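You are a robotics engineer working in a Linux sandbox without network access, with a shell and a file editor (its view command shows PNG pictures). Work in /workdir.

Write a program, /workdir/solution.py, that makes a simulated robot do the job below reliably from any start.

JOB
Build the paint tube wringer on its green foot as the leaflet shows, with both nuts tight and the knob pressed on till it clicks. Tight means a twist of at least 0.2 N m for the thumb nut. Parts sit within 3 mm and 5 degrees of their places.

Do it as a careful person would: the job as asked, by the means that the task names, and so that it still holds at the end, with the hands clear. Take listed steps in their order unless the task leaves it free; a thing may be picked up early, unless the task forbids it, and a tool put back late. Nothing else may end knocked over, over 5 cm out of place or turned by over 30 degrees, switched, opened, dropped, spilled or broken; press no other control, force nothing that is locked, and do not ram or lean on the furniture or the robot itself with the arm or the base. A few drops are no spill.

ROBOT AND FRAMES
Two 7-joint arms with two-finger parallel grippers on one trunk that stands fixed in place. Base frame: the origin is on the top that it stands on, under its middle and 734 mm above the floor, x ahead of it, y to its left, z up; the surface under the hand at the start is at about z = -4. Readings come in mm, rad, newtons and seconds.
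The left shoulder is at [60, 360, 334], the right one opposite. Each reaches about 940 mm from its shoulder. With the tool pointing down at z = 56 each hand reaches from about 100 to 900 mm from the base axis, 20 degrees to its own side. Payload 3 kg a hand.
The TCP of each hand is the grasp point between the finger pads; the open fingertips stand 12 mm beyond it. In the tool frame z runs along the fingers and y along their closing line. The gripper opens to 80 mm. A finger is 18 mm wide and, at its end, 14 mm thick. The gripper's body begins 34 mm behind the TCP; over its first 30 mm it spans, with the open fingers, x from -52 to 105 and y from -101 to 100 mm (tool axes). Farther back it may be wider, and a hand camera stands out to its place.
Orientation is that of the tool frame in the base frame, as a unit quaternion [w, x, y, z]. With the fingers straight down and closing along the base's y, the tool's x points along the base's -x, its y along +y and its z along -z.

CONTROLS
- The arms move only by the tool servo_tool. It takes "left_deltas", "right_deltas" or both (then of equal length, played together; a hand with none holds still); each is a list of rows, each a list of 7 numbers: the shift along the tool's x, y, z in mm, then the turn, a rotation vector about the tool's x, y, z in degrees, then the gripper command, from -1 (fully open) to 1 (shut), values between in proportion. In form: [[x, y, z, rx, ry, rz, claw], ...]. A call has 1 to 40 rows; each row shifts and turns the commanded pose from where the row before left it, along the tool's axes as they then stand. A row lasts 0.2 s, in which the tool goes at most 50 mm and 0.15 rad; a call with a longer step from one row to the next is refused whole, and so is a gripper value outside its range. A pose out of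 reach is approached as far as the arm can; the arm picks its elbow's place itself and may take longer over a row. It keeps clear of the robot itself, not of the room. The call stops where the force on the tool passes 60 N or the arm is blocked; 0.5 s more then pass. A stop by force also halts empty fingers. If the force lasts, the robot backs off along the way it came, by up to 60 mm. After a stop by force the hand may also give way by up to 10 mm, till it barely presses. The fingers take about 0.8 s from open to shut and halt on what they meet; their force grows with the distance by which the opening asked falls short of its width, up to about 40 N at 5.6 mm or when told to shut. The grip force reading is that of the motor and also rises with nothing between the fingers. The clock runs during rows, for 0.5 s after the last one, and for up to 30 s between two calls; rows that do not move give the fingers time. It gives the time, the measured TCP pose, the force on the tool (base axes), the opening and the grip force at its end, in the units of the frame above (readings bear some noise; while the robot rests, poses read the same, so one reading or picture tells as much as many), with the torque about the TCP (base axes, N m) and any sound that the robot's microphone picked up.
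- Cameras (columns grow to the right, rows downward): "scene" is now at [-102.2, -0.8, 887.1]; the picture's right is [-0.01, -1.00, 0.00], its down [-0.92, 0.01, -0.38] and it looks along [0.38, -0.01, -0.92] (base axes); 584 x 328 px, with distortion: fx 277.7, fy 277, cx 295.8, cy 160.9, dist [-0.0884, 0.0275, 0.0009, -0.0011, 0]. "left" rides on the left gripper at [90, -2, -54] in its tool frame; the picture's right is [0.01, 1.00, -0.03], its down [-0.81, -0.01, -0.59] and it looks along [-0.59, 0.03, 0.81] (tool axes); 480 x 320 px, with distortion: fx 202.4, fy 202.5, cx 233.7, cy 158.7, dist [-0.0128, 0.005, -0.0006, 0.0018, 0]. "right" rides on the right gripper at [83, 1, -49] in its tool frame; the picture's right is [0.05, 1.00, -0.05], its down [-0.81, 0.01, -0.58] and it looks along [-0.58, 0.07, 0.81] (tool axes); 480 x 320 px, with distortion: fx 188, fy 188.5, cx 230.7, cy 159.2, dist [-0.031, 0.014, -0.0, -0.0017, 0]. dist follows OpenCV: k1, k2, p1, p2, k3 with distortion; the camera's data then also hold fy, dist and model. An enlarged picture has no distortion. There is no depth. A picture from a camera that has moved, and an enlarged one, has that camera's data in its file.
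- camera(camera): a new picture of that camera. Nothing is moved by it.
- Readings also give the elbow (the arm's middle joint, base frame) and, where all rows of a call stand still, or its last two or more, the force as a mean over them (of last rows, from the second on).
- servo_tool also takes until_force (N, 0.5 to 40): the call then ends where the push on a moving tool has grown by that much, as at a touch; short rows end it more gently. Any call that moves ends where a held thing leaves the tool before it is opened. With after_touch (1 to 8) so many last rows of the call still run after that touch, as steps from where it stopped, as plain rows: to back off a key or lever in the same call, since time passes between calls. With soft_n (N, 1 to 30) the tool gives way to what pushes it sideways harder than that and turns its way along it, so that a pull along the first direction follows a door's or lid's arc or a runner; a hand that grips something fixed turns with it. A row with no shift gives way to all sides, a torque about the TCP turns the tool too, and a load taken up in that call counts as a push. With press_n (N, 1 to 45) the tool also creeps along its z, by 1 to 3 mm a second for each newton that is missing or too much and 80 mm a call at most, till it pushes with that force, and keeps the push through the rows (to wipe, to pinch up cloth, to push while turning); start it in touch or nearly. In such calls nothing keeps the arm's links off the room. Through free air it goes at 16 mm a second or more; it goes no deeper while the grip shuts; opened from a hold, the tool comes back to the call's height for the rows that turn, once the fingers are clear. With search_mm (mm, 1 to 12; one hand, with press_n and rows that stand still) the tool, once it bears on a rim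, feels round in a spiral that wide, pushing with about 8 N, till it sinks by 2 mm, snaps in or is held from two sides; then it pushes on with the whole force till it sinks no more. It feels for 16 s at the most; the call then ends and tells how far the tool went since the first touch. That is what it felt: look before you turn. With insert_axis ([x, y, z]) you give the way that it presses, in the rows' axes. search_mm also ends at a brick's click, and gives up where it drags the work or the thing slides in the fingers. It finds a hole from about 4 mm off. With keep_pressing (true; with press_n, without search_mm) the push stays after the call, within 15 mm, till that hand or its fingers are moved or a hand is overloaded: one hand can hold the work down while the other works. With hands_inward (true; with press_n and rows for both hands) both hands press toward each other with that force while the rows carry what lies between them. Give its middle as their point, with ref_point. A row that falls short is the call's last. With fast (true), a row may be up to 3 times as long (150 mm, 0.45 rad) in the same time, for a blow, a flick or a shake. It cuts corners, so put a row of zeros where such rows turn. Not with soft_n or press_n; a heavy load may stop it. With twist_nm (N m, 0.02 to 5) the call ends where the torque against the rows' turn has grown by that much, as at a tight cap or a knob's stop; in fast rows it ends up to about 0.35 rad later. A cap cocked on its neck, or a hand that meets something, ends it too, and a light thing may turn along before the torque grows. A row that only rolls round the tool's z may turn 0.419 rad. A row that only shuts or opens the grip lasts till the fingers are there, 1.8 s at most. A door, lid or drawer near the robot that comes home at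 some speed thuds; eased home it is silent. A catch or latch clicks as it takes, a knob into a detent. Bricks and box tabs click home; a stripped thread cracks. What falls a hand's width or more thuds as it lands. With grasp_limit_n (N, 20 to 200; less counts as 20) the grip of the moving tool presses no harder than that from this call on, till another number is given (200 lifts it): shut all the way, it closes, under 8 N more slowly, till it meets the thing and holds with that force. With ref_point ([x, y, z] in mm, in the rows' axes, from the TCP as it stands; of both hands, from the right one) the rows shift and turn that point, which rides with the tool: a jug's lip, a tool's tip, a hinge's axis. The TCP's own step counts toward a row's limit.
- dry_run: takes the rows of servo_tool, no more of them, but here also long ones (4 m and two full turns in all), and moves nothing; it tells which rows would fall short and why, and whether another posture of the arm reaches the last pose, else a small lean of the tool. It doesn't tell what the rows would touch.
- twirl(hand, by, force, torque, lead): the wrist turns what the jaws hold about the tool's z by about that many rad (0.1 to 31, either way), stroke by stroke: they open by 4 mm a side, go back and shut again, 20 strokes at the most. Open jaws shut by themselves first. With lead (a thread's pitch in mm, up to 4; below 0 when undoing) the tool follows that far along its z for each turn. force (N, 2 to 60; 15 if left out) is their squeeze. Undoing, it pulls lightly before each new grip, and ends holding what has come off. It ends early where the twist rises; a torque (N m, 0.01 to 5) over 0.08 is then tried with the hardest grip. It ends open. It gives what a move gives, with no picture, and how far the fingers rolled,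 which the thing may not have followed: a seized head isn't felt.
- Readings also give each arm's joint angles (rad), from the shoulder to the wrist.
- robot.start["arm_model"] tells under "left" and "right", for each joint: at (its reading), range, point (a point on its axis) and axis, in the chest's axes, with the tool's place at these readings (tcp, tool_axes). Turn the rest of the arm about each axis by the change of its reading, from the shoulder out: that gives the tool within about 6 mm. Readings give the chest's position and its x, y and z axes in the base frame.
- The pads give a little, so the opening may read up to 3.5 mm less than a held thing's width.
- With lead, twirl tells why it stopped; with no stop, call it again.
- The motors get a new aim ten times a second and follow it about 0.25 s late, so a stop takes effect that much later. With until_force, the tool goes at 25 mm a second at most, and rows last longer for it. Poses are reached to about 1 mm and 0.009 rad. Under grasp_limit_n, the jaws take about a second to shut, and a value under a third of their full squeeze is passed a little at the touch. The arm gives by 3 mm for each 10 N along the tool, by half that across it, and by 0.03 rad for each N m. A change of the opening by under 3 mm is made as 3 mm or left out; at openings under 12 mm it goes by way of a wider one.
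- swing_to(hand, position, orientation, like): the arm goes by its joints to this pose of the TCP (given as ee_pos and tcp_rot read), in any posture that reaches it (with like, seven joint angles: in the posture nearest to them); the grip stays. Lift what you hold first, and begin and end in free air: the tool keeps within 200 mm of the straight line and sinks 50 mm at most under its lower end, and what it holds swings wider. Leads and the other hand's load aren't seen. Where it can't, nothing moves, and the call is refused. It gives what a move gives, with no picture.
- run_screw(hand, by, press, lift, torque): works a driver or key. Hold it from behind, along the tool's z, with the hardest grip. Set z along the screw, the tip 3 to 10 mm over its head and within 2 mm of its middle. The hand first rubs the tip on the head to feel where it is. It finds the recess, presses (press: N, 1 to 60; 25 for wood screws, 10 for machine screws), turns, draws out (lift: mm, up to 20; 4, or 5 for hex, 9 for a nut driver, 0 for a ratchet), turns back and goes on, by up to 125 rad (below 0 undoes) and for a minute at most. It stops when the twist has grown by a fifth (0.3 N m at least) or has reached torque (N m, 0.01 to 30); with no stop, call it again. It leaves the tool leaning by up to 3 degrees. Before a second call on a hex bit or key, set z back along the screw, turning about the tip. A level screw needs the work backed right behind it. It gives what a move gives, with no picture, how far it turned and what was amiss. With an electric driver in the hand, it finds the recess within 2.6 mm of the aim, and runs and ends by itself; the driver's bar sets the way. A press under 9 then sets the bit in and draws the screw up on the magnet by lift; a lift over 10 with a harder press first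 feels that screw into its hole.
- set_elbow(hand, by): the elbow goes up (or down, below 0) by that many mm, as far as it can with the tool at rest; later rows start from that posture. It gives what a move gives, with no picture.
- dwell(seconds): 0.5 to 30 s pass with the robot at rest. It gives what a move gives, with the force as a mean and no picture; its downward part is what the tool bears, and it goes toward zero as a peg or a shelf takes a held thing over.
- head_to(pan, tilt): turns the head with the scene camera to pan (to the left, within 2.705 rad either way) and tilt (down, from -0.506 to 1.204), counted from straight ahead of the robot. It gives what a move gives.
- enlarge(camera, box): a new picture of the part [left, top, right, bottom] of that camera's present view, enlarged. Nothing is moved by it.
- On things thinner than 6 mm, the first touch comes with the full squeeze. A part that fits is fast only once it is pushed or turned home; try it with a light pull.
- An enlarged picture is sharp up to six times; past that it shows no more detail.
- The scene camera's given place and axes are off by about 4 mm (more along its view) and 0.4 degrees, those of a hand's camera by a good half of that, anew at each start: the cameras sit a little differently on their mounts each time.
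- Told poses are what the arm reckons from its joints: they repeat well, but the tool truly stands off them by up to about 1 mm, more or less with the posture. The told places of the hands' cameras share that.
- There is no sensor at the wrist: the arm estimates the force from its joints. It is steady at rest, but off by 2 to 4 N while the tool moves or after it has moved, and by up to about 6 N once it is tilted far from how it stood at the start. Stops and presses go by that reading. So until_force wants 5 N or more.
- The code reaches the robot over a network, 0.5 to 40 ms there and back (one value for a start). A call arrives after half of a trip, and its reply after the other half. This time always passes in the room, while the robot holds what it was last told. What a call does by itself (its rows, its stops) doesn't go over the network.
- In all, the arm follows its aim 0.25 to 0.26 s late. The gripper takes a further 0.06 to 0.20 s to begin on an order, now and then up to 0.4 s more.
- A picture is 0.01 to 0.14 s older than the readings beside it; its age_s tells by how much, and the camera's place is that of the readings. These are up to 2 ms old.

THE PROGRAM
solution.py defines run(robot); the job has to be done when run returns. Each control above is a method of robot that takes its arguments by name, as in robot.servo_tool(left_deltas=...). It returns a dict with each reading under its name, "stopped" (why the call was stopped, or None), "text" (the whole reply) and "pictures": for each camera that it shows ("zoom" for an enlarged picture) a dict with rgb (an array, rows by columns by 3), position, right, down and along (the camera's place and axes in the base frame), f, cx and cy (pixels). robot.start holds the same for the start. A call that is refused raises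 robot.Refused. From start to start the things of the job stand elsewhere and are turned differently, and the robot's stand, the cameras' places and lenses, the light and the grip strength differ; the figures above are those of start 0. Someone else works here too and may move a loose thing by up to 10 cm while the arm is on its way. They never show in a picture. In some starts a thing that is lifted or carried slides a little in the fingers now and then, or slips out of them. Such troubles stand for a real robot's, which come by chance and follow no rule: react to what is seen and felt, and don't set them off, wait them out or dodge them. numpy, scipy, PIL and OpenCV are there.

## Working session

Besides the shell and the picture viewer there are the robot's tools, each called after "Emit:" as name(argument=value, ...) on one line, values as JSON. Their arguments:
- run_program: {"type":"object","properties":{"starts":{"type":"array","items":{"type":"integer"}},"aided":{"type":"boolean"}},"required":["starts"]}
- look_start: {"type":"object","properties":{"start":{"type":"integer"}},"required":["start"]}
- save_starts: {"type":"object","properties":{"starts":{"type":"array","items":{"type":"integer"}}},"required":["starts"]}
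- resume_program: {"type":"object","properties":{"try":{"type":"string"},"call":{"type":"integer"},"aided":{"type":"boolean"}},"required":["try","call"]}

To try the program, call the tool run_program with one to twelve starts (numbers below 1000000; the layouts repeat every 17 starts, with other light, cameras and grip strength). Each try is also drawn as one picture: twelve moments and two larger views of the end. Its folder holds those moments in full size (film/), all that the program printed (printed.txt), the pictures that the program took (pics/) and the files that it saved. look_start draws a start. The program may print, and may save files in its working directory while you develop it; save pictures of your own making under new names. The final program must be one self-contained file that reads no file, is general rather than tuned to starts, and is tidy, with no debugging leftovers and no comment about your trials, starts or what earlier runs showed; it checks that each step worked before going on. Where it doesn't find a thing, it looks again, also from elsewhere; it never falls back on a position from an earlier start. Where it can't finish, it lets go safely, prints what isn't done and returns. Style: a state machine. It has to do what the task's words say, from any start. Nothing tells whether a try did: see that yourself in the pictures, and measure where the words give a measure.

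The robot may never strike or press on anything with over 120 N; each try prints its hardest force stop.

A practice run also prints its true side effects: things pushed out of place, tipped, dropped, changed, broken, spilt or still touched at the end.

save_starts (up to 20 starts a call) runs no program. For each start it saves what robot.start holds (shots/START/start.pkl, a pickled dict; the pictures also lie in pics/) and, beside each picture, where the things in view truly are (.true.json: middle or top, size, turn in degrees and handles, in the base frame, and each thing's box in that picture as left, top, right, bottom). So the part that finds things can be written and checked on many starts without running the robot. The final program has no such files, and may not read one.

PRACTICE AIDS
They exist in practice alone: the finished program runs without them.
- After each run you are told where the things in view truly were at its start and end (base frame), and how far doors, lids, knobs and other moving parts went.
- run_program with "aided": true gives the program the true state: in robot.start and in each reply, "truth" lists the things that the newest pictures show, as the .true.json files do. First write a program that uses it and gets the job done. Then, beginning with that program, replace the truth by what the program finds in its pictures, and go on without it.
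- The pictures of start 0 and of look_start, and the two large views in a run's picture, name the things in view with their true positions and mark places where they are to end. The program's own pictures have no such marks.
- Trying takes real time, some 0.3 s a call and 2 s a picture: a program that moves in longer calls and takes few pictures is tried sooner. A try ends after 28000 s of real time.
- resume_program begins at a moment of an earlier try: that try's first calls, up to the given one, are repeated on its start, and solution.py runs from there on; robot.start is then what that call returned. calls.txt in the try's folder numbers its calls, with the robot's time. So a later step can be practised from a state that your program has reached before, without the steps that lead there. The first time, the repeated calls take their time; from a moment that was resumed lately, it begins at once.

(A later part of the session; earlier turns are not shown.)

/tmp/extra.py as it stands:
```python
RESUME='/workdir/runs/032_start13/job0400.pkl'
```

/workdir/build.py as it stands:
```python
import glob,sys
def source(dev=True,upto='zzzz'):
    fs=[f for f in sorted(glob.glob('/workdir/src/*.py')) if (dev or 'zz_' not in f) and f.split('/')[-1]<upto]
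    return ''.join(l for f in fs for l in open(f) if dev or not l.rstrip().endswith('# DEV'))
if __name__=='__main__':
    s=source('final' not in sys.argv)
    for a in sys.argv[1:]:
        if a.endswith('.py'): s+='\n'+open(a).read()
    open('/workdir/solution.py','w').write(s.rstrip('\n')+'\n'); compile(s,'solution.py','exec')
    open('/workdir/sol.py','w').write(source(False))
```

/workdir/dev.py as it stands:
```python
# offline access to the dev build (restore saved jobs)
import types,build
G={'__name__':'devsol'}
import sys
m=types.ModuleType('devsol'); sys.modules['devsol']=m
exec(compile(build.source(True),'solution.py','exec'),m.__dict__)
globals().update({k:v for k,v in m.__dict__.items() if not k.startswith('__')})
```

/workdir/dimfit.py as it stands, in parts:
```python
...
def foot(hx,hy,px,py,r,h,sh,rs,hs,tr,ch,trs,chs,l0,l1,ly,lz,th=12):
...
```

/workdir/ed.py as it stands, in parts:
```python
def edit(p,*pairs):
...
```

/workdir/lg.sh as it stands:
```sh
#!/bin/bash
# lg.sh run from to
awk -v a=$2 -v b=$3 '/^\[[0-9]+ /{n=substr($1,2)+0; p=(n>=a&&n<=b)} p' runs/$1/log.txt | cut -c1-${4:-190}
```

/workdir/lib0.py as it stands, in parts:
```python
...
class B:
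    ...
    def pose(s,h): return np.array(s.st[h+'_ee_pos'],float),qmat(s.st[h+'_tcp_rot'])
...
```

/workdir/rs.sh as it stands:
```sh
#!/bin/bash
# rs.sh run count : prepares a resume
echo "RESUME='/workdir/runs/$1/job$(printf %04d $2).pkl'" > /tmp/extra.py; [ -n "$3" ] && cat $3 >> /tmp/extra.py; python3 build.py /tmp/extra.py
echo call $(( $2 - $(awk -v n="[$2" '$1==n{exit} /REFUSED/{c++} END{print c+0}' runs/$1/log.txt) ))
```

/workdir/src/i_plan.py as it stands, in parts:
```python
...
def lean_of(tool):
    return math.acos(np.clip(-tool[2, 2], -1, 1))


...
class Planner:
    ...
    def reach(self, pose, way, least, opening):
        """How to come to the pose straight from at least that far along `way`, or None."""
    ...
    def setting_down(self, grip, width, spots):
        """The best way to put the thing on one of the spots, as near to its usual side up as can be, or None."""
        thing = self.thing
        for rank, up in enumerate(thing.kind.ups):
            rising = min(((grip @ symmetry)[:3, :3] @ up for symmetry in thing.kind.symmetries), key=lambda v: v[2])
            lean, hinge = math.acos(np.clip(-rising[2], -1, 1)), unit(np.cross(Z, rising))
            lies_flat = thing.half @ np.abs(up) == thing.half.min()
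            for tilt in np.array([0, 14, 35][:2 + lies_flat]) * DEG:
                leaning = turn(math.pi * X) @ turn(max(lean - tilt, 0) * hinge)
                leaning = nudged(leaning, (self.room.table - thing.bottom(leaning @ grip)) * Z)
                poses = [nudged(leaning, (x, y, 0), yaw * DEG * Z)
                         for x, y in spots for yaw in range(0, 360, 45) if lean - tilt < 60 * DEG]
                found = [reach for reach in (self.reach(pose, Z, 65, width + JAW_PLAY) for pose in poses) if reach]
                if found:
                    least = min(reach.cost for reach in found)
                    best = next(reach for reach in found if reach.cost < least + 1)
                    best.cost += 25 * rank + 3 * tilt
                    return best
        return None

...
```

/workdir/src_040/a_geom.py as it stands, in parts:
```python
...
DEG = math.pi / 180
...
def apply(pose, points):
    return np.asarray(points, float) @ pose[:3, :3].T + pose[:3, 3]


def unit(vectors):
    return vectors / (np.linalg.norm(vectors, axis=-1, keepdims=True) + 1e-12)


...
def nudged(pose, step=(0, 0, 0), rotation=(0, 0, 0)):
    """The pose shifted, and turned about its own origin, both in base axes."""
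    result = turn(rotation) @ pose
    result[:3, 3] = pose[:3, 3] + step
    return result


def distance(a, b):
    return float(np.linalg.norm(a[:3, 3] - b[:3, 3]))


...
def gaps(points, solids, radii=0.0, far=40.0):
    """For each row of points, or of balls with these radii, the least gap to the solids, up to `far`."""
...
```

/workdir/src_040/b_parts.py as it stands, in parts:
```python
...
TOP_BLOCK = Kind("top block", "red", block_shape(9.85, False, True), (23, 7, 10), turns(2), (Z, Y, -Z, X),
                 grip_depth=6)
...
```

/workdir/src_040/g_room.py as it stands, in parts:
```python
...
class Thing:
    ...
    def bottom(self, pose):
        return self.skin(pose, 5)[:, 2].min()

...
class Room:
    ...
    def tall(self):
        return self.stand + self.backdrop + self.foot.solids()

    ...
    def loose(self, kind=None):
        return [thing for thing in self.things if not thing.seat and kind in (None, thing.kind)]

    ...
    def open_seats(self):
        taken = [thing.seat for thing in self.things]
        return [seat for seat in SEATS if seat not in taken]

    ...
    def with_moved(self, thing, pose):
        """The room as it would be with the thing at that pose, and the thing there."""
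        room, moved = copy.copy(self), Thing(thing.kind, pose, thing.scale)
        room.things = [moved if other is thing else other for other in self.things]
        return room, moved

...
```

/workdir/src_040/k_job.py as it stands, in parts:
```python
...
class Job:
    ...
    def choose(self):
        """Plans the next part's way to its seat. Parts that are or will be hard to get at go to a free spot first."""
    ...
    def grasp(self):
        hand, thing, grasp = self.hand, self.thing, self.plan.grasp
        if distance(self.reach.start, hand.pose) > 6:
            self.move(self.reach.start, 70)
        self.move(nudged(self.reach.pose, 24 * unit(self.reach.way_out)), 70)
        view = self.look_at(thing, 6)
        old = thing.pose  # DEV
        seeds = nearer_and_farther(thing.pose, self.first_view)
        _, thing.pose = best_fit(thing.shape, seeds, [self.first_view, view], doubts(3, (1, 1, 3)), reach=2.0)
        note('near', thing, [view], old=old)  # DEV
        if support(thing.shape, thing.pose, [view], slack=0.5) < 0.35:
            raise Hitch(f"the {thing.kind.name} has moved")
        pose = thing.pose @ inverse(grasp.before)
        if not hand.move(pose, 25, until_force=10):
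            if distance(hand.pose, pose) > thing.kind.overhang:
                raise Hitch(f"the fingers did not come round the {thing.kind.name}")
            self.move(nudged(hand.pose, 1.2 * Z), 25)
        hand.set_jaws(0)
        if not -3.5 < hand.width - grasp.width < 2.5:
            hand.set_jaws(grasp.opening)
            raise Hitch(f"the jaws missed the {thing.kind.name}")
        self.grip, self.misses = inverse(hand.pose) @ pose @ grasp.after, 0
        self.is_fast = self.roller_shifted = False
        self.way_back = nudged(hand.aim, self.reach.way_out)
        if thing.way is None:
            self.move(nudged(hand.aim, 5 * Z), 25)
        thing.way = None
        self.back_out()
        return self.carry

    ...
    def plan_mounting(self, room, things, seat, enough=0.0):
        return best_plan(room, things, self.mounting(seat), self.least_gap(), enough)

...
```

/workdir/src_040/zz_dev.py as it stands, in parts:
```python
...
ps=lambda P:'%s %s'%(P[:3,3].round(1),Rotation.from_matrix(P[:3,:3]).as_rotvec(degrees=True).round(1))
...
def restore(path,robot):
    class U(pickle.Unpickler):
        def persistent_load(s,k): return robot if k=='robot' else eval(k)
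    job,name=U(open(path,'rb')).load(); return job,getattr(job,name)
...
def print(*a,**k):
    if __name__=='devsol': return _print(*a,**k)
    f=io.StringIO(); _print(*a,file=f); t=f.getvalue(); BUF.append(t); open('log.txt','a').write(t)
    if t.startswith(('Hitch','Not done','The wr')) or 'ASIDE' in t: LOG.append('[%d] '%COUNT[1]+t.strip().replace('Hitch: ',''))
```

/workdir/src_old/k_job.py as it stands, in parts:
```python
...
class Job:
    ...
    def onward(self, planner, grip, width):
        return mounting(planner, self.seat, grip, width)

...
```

```bash
cd /workdir; ./lg.sh 040_start74 400 535 150; ./rs.sh 040_start72 470
```

```text
[400 717s] grasp
   103 near top block d [-0.   0.1  0.8] [-0.6 -0.4  0.2] sup 0.90/143 
[406 723s] carry
   104 held top block d [ 0.3 -1.1 -0.6] [ 2.   0.5 -0. ] sup 0.82/115 -0.648
   DROP top block [ 18.  20. 150.]
Hitch: the top block slipped out of the fingers.
[412 733s] recover
[414 734s] survey
   105 scan_red top block [465.7  -1.5  -1.7] [ -54.3 -171.2    0.5] sup 0.91/170 [0.86 1.  ]
[421 739s] choose
[421 752s] approach ASIDE top block [466.  -1.  -2.] left cost 54.8 lean 15
[425 762s] inspect
   106 part top block d [ 1.2 -0.3  3. ] [ 0.6 -0.3 -0.2] sup 0.84/167 0.84
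[427 763s] grasp
   107 near top block d [-0.8  0.3  0.7] [ 0.2 -0.   0.1] sup 0.84/166 
[433 770s] carry
   108 held top block d [-0.1 -0.2 -0.2] [ 0.1 -0.3 -0.2] sup 0.93/105 -0.732
[440 786s] set_down
   109 held top block d [ 0.1 -0.4 -0.3] [-0.1 -0.2  0.2] sup 0.95/106 -0.732
   STOP servo_tool stopped in row 7 (left hand): the force on the tool changed by as much as was asked; the commanded pose now lies on the row's line,
   110 part top block d [-1.1  0.4 -0.8] [ 0.2  0.1 -0.1] sup 0.96/140 0.933
[446 794s] choose
[446 801s] approach right top block [ 230. -441.    0.] right cost 5.6 lean 30
[455 813s] inspect
   111 part top block d [0.3 0.1 0. ] [-0.1  1.  -0.5] sup 0.88/154 0.848
[457 814s] grasp
   112 near top block d [ 0.   0.  -0.2] [ 0.1 -0.3  0. ] sup 0.91/150 
[463 821s] carry
   113 held top block d [ 0.2 -0.   0.3] [ 0.1 -0.7 -0.3] sup 0.86/111 -0.048
[469 837s] align
   114 held top block d [ 0.3  0.1 -0.1] [-0.7  0.4  0.4] sup 0.88/112 -0.048
   115 foot foot d [-0.1  0.4 -0. ] [-0.1 -0.   0. ] sup 0.73/295 0.74/279 0.74
[474 842s] lower
   advanced 16.5 [-0.5 -0.4  0.3]
   advanced 0.4 [-2.1  1.8  2.3]
   116 held top block d [-0.  -0.4  0. ] [-0.3 -0.3 -0.1] sup 0.86/80 -0.048
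   lowered [-0.3 -0.5  0.4] [0.5 0.2 0.1] [-2.1  1.8  2.3]
[479 860s] check
   117 foot foot d [-0.   0.2  0.2] [-0.2  0.   0. ] sup 0.76/342 0.75/330 0.76
   118 check top block d [ 0.4 -0.5  0.9] [-0.7  0.   0.2] sup 0.86/114 
[483 862s] accept
[483 862s] choose
[483 929s] approach ASIDE top block [240. 116.   1.] left cost 28.9 lean 15
[489 949s] inspect
   119 part top block d [ 0.   0.6 -0. ] [-0.3  0.1  0. ] sup 0.95/158 0.94
[491 950s] grasp
   120 near top block d [ 0.  -0.3  0.3] [0.  0.1 0.2] sup 0.92/156 
[497 957s] carry
   121 held top block d [-0.3 -0.1  0.8] [-0.1 -0.1  0.1] sup 0.80/129 -0.648
[501 973s] set_down
   122 held top block d [-0.1  0.1 -0.5] [-0.5 -0.8 -0.1] sup 0.84/127 -0.648
   123 part top block d [-1.5  1.9 -3.2] [25.3 24.8  1.4] sup 0.82/159 0.727
[507 985s] choose
[507 1000s] approach ASIDE top block [145. 152.  -1.] right cost 28.2 lean 15
[512 1014s] inspect
   124 part top block d [-0.4 -0.2 -1.3] [-0.7  0.6 -0.2] sup 0.88/159 0.872
[514 1015s] grasp
   125 near top block d [ 0.5 -0.5  0.8] [-0.5 -0.3  0.4] sup 0.73/157 
[520 1022s] carry
   126 held top block d [-0.2  0.8 -0.3] [ 0.3  0.1 -0.1] sup 0.80/141 -0.948
[522 1027s] set_down
   127 held top block d [0.3 0.7 0.3] [-0.2 -0.1  0.2] sup 0.86/141 -0.948
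   STOP servo_tool stopped in row 7 (right hand): the force on the tool changed by as much as was asked; the commanded pose now lies on the row's line
   128 part top block d [-0.3 -1.1 -1. ] [-0.2  0.1 -0.1] sup 0.89/158 0.877
[528 1034s] choose
[528 1058s] approach ASIDE top block [181.  -4.  -2.] right cost 26.4 lean 15
[530 1070s] inspect
   129 part thumb nut d [-0.5 -0.6  0.6] [-0.1 -0.1 -0.8] sup 0.91/80 0.869
   130 part top block d [-0.3  0.   0.3] [ 0.1 -0.  -0. ] sup 0.84/158 0.83
[533 1071s] grasp
   131 near top block d [-0.6 -0.7 -0.8] [-0.1 -0.1  0.3] sup 0.81/157 
call 470
```

Emit:
resume_program(try="040_start72", call=470)

```text
start 72: the program ran to its end; ended at 1073 s after 115 calls; force stops 0; side effects: none; picture: runs/041_start72/film.png
truly, at the start (base frame, mm): brass saddle middle [257.0, 127.0, 8.0], turned -128.0 degrees; brass saddle middle [194.0, -19.0, 8.0], turned 144.0 degrees; spacer block middle [493.0, 444.0, 8.0], turned -73.0 degrees; spacer block middle [470.0, 124.0, 8.0], turned 144.0 degrees; top block middle [526.0, 342.0, 3.0], turned 139.0 degrees; top block middle [363.0, 6.0, 3.0], turned 78.0 degrees; drive roller middle [380.0, 272.0, 15.0], turned -10.0 degrees; top roller middle [447.0, 272.0, 15.0], turned 170.0 degrees; bridge plate middle [413.0, -130.0, 14.0], turned -87.0 degrees; thumb nut middle [108.0, -210.0, 0.0], turned 144.0 degrees; thumb nut middle [302.0, -318.0, 0.0], turned 13.0 degrees; winding knob middle [405.0, -234.0, 21.0], turned -179.0 degrees; leaflet middle [637.0, 73.0, 120.0], turned -97.0 degrees; roller board middle [415.0, 278.0, -2.0], turned -100.0 degrees; bridge board middle [406.0, -153.0, 1.0], turned -91.0 degrees; head rail middle [485.0, 599.0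, -2.0], turned -34.0 degrees
truly, at the end (base frame, mm): spacer block middle [353.0, 147.0, 51.0], turned -97.0 degrees; spacer block middle [340.0, 41.0, 51.0], turned 83.0 degrees; top block middle [340.0, 40.0, 77.0], turned 83.0 degrees; top block middle [353.0, 146.0, 77.0], turned 83.0 degrees; drive roller middle [345.0, 82.0, 35.0], turned 173.0 degrees; top roller middle [346.0, 94.0, 66.0], turned -7.0 degrees; bridge plate middle [347.0, 94.0, 91.0], turned 83.0 degrees; thumb nut middle [337.0, 148.0, 103.0], turned -95.0 degrees; thumb nut middle [356.0, 39.0, 103.0], turned -75.0 degrees; winding knob middle [337.0, 11.0, 35.0], turned -7.0 degrees; steel cup middle [321.0, 664.0, 7.0], turned -111.0 degrees
942s 585 calls; [475] no hand can get at the thumb nut. | [487] [487 593s] approach ASIDE thumb nut [201. -56.  -1.] left cost 33.3 lean 49 | [585] The wringer is built.
```

```bash
cd /workdir; ./lg.sh 040_start74 533 580 150; cat > /tmp/a.py <<'E'
from dev import *
for n in (507,528):
  job,state=restore('runs/040_start74/job%04d.pkl'%n,None)
  room=job.room; t=room.loose(TOP_BLOCK)[0]; print(ps(t.pose),t.pose[:3,2].round(2), room.table, room.scale,room.foot.place)
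  P0=t.pose.copy(); seat=room.open_seats()[0]
  for yaw in range(0,360,45):
    t.pose=nudged(P0,rotation=yaw*DEG*Z); t0=time.time()
    d=job.plan_mounting(room,[t],seat)
    print(yaw,t.pose[:3,2].round(2),d and (d.hand.name,round(d.cost,1),round(lean_of(d.reach.pose)/DEG),round(lean_of(d.onward.pose)/DEG)),round(time.time()-t0),flush=True)
E
python3 - < /tmp/a.py
```

```text
[533 1071s] grasp
   131 near top block d [-0.6 -0.7 -0.8] [-0.1 -0.1  0.3] sup 0.81/157 
[539 1078s] carry
   132 held top block d [0.9 1.9 1. ] [ 0.5 -0.4  0. ] sup 0.92/144 -0.948
[541 1081s] set_down
   133 held top block d [-0.2  0.1  0.2] [ 0.2  0.2 -0.1] sup 0.90/144 -0.948
   STOP servo_tool stopped in row 7 (right hand): the force on the tool changed by as much as was asked; the commanded pose now lies on the row's line
   134 part top block d [-1.8 -0.5 -1. ] [-0.8 -0.2  0.3] sup 0.87/157 0.858
[547 1087s] choose
[547 1089s] approach left top block [180. 146.  -2.] right cost 7.5 lean 0
[551 1093s] inspect
   135 part top block d [ 1.3  0.  -0.2] [ 0.5 -0.5 -0.4] sup 0.86/147 0.847
[553 1094s] grasp
   136 near top block d [-0.1 -0.   0.2] [0.  0.  0.1] sup 0.91/144 
[559 1100s] carry
   137 held top block d [-0.2  0.1  0.1] [0.2 1.1 0.1] sup 0.81/109 -0.948
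[564 1110s] align
   138 held top block d [ 0.4 -0.2 -0.5] [0.6 0.1 0. ] sup 0.92/109 -0.948
   139 foot foot d [ 0.1 -0.  -0.1] [-0. -0.  0.] sup 0.82/208 0.87/150 0.853
[569 1113s] lower
   advanced 16.5 [-0.9 -2.4  0.9]
   advanced 0.1 [-0.1 -5.7  3. ]
   140 held top block d [-0.3  0.3  0. ] [ 0.4 -0.2  0.1] sup 0.87/77 -0.948
   lowered [ 0.1 -0.5  0.1] [ 0.3 -0.2  0. ] [-0.1 -5.7  3. ]
[574 1128s] check
   141 foot foot d [ 0.1 -0.1 -0.2] [ 0. -0.  0.] sup 0.89/273 0.93/215 0.915
   142 check top block d [0.2 0.6 0.6] [ 0.2  0.1 -0.1] sup 0.85/116 
[578 1130s] accept
[578 1130s] choose
[578 1130s] approach bridge plate [ 387. -250.   12.] right cost 0.6 lean 0
[145.5 152.2  -0.8] [  43.5 -100.4 -100.6] [-0.72  0.69 -0.01] -9.885596603364661 0.9879929130535987 [331.02 -63.93   1.97]
0 [-0.72  0.69 -0.01] None 3
45 [-1.   -0.02 -0.01] ('right', np.float64(8.1), 1, 90) 1
90 [-0.69 -0.72 -0.01] None 3
135 [ 0.02 -1.   -0.01] ('right', np.float64(7.7), 1, 90) 1
180 [ 0.72 -0.69 -0.01] ('right', np.float64(6.8), 15, 75) 3
225 [ 1.    0.02 -0.01] ('right', np.float64(6.3), 15, 75) 1
270 [ 0.69  0.72 -0.01] ('right', np.float64(9.0), 1, 90) 2
315 [-0.02  1.   -0.01] ('right', np.float64(8.2), 1, 90) 1
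[180.5  -4.2  -1.9] [ 84.7 -34.9 -34.8] [-0.7  -0.71  0.01] -9.885596603364661 0.9879929130535987 [331.02 -63.93   1.97]
0 [-0.7  -0.71  0.01] None 2
45 [ 0.01 -1.    0.01] None 1
90 [ 0.71 -0.7   0.01] ('right', np.float64(6.0), 15, 75) 0
135 [1.   0.01 0.01] ('right', np.float64(9.1), 30, 60) 1
180 [0.7  0.71 0.01] ('left', np.float64(7.0), 15, 75) 0
225 [-0.01  1.    0.01] None 1
270 [-0.71  0.7   0.01] ('left', np.float64(9.1), 0, 90) 0
315 [-1.   -0.01  0.01] None 1
```

```bash
cd /workdir; ./lg.sh 040_start74 685 730 170; echo ======; ./lg.sh 040_start77 605 650 170
```

```text
[693 1402s] check
   167 foot foot d [-0.8 -0.4  0. ] [-0.   0.1 -0.1] sup 0.81/202 0.46/25 0.768
   168 check thumb nut d [ 0.3 -0.   0.7] [ 0.   0.3 -0.9] sup 0.93/59 
[697 1404s] accept
[697 1404s] choose
[697 1418s] approach left thumb nut [ 456. -220.    3.] right cost 11.9 lean 33
[705 1432s] inspect
   169 part thumb nut d [ 0.7 -1.1  0.9] [ 1.5 -2.1  1.2] sup 0.89/88 0.825
[707 1433s] grasp
   170 near thumb nut d [-0.1  0.8 -2.7] [-0.3 -0.4 -0.1] sup 0.20/90 
   STOP servo_tool stopped in row 6 (right hand): the force on the tool changed by as much as was asked; the commanded pose now lies on the row's line, as far along as th
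Hitch: the fingers did not come round the thumb nut.
[711 1435s] recover
[713 1437s] choose
[713 1451s] approach left thumb nut [ 457. -220.    1.] left cost 13.2 lean 21
[722 1467s] inspect
   171 part thumb nut d [ 0.3 -1.4  2.5] [ 1.8 -1.8  0.1] sup 0.88/88 0.837
   172 scan_black knob [ 554.4 -266.3    9.2] [-61.3 -72.9 -62.3] sup 0.30/77 [0.24 0.  ]
[725 1468s] grasp
   173 near thumb nut d [ 0.   0.1 -0.1] [ 0.7 -0.9  0. ] sup 0.89/92 
======
[617 1068s] check
   180 foot foot d [-0.   0.5 -0.6] [ 0.1 -0.1 -0.2] sup 0.73/254 0.59/59 0.703
   181 check thumb nut d [ 1.1 -0.6  1.9] [ 0.1 -0.4  1. ] sup 0.78/71 
[621 1069s] accept
[621 1069s] choose
[621 1075s] approach left thumb nut [ 282. -355.   -1.] right cost 6.3 lean 30
[625 1081s] inspect
   182 part thumb nut d [-0.2 -0.7  0.7] [-1.  -0.8  5.8] sup 0.92/64 0.873
[627 1082s] grasp
   183 near thumb nut d [ 0. -0. -1.] [-0.4 -0.7  0.6] sup 0.79/68 
   STOP servo_tool stopped in row 5 (right hand): the force on the tool changed by as much as was asked; the commanded pose now lies on the row's line, as far along as th
Hitch: the fingers did not come round the thumb nut.
[630 1084s] recover
[632 1086s] choose
[632 1094s] approach left thumb nut [ 282. -356.   -1.] left cost 6.6 lean 16
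[638 1103s] inspect
   184 part thumb nut d [-0.8 -0.1  0.8] [ 1.4  1.4 -0.4] sup 0.97/71 0.967
[640 1104s] grasp
   185 near thumb nut d [-0.3 -1.  -0.9] [-0.4  0.3  0.2] sup 0.62/74 
[646 1110s] carry
   186 held thumb nut d [0.2 1.2 0.9] [ 0.4 -0.2  0. ] sup 0.92/66 -1.505
[649 1115s] align
   187 held thumb nut d [-0.5 -0.  -0.1] [0.1 0.1 0.5] sup 0.85/66 -1.805
   188 foot foot d [-0.7  0.3 -0.2] [ 0.1  0.1 -0.1] sup 0.72/330 0.70/95 0.722
```

```bash
cd /workdir; cat mont.py | head -30; python3 mont.py /tmp/s.png runs/040_start74/d169_part0.jpg runs/040_start74/d170_near0.jpg runs/040_start74/d171_part0.jpg runs/040_start77/d182_part0.jpg runs/040_start77/d183_near0.jpg runs/040_start77/d185_near0.jpg -c 3; sed -n 625,634p runs/040_start77/calls.txt | cut -c1-400; sed -n 706,713p runs/040_start74/calls.txt | cut -c1-400
```

```text
import sys, cv2, numpy as np
def montage(files, out, cols=3, rot=False, scale=1.0, label=True):
    ims=[]
    for f in files:
        im=cv2.imread(f) if isinstance(f,str) else f
        if rot: im=im[::-1,::-1].copy()
        if scale!=1: im=cv2.resize(im,None,fx=scale,fy=scale,interpolation=cv2.INTER_CUBIC if scale>1 else cv2.INTER_AREA)
        if label and isinstance(f,str): cv2.putText(im,'/'.join(f.split('/')[-3:]).replace('/pics',''),(2,12),cv2.FONT_HERSHEY_SIMPLEX,0.4,(0,255,255),1)
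        ims.append(im)
    h=max(i.shape[0] for i in ims); w=max(i.shape[1] for i in ims)
    rows=(len(ims)+cols-1)//cols
    M=np.zeros((rows*h,cols*w,3),np.uint8)
    for k,i in enumerate(ims):
        M[(k//cols)*h:(k//cols)*h+i.shape[0],(k%cols)*w:(k%cols)*w+i.shape[1]]=i
    cv2.imwrite(out,M)
if __name__=="__main__":
    import argparse
    a=argparse.ArgumentParser(); a.add_argument('out'); a.add_argument('files',nargs='+'); a.add_argument('-c',type=int,default=3); a.add_argument('-r',action='store_true'); a.add_argument('-s',type=float,default=1)
    a=a.parse_args(); montage(a.files,a.out,a.c,a.r,a.s)
625 941.8 s enlarge
626 943.0 s servo_tool
627 943.0 s enlarge
628 945.0 s servo_tool
629 946.5 s servo_tool
630 947.5 s dwell
631 958.3 s swing_to
632 959.9 s swing_to
633 961.5 s swing_to
634 963.0 s swing_to
706 1251.9 s enlarge
707 1252.1 s enlarge
708 1253.4 s servo_tool
709 1254.6 s servo_tool
710 1254.6 s enlarge
711 1256.7 s servo_tool
712 1258.4 s servo_tool
713 1259.5 s dwell
```

View /tmp/s.png

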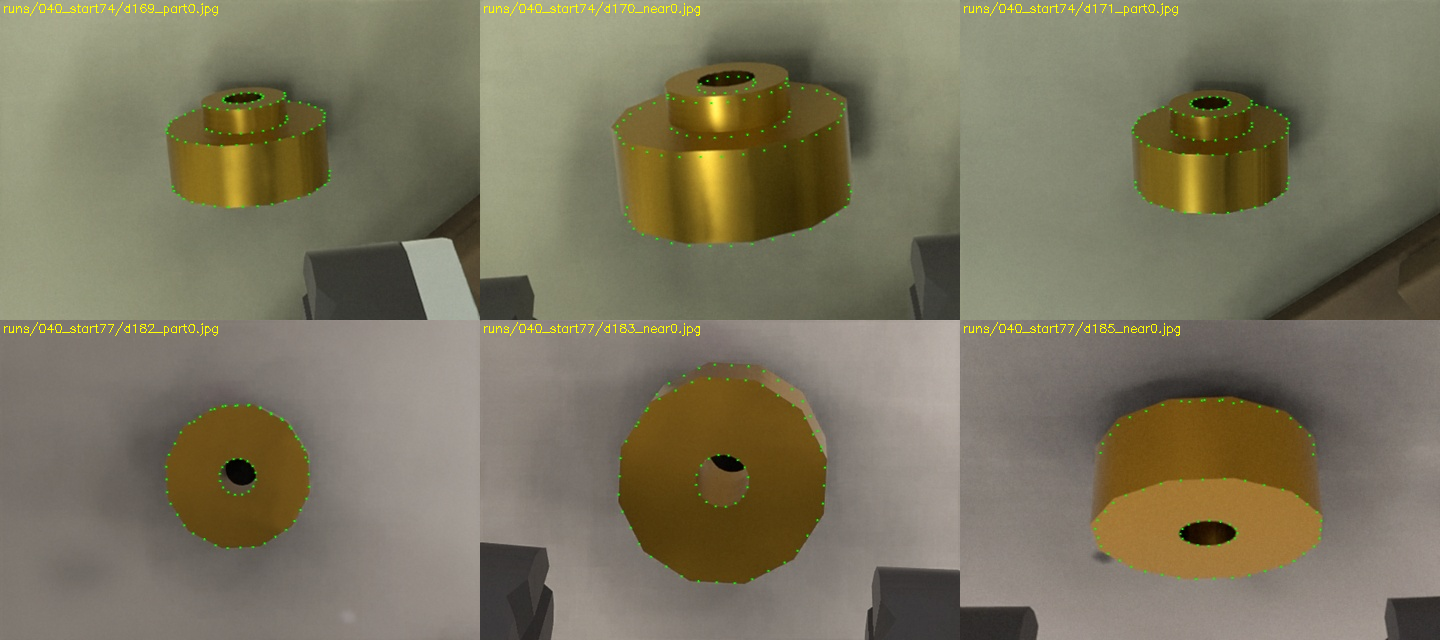

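```bash
cd /workdir; cat > /tmp/e.py <<'E'
from ed import *
edit('k_job.py',
("            if distance(hand.pose, pose) > thing.kind.overhang:","            if distance(hand.pose, pose) > max(thing.kind.overhang, 2.0):"))
edit('i_plan.py',
('''        """The best way to put the thing on one of the spots, as near to its usual side up as can be, or None."""
''','''        """The best way to put the thing on one of the spots, as near to its usual side up as can be, or None.

        If it has to lie on its side, its top is to face the open, for the next grasp comes from there.
        """
'''),
('''                if found:
                    least = min(reach.cost for reach in found)
''','''                for reach in found if rank else []:
                    beyond_top = apply(reach.pose @ grip, 130 * thing.kind.ups[0]) + 10 * Z
                    reach.cost += 4 - gaps(beyond_top, self.room.tall(), far=120) / 30
                if found:
                    least = min(reach.cost for reach in found)
'''))
E
python3 - < /tmp/e.py; cat > /tmp/a.py <<'E'
from dev import *
for n in (483,507):
  job,state=restore('runs/040_start74/job%04d.pkl'%n,None)
  room=job.room; t=room.loose(TOP_BLOCK)[0]; seat=room.open_seats()[0]; t0=time.time()
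  s=job.choose(); p=job.plan
  after,m=room.with_moved(t,p.onward.pose@p.grasp.after); print(s.__name__,job.seat,p.cost,ps(m.pose),m.pose[:3,2].round(2),time.time()-t0)
  d=unit(m.pose[:3,2]*(1,1,0)); m.pose=nudged(m.pose,rotation=np.cross(m.pose[:3,2],d)); m.pose=nudged(m.pose,(room.table-m.bottom(m.pose))*Z)
  d=job.plan_mounting(after,[m],seat); print(d and d.cost)
E
python3 - < /tmp/a.py; python3 build.py
```

```text
approach None 30.49578741358885 [145.9 146.1   1.2] [ 94.2 -94.2 -49. ] [-0.82  0.   -0.57] 55.856600522994995
8.138336027206217
approach None 29.68465034043386 [ 179.6 -153.9   -3.1] [ 69.3 -69.3 -69.3] [-1.  0. -0.] 14.618093967437744
8.239063109394463
```

```bash
cd /workdir; python3 build.py drop.py
```

```text
(no output)
```

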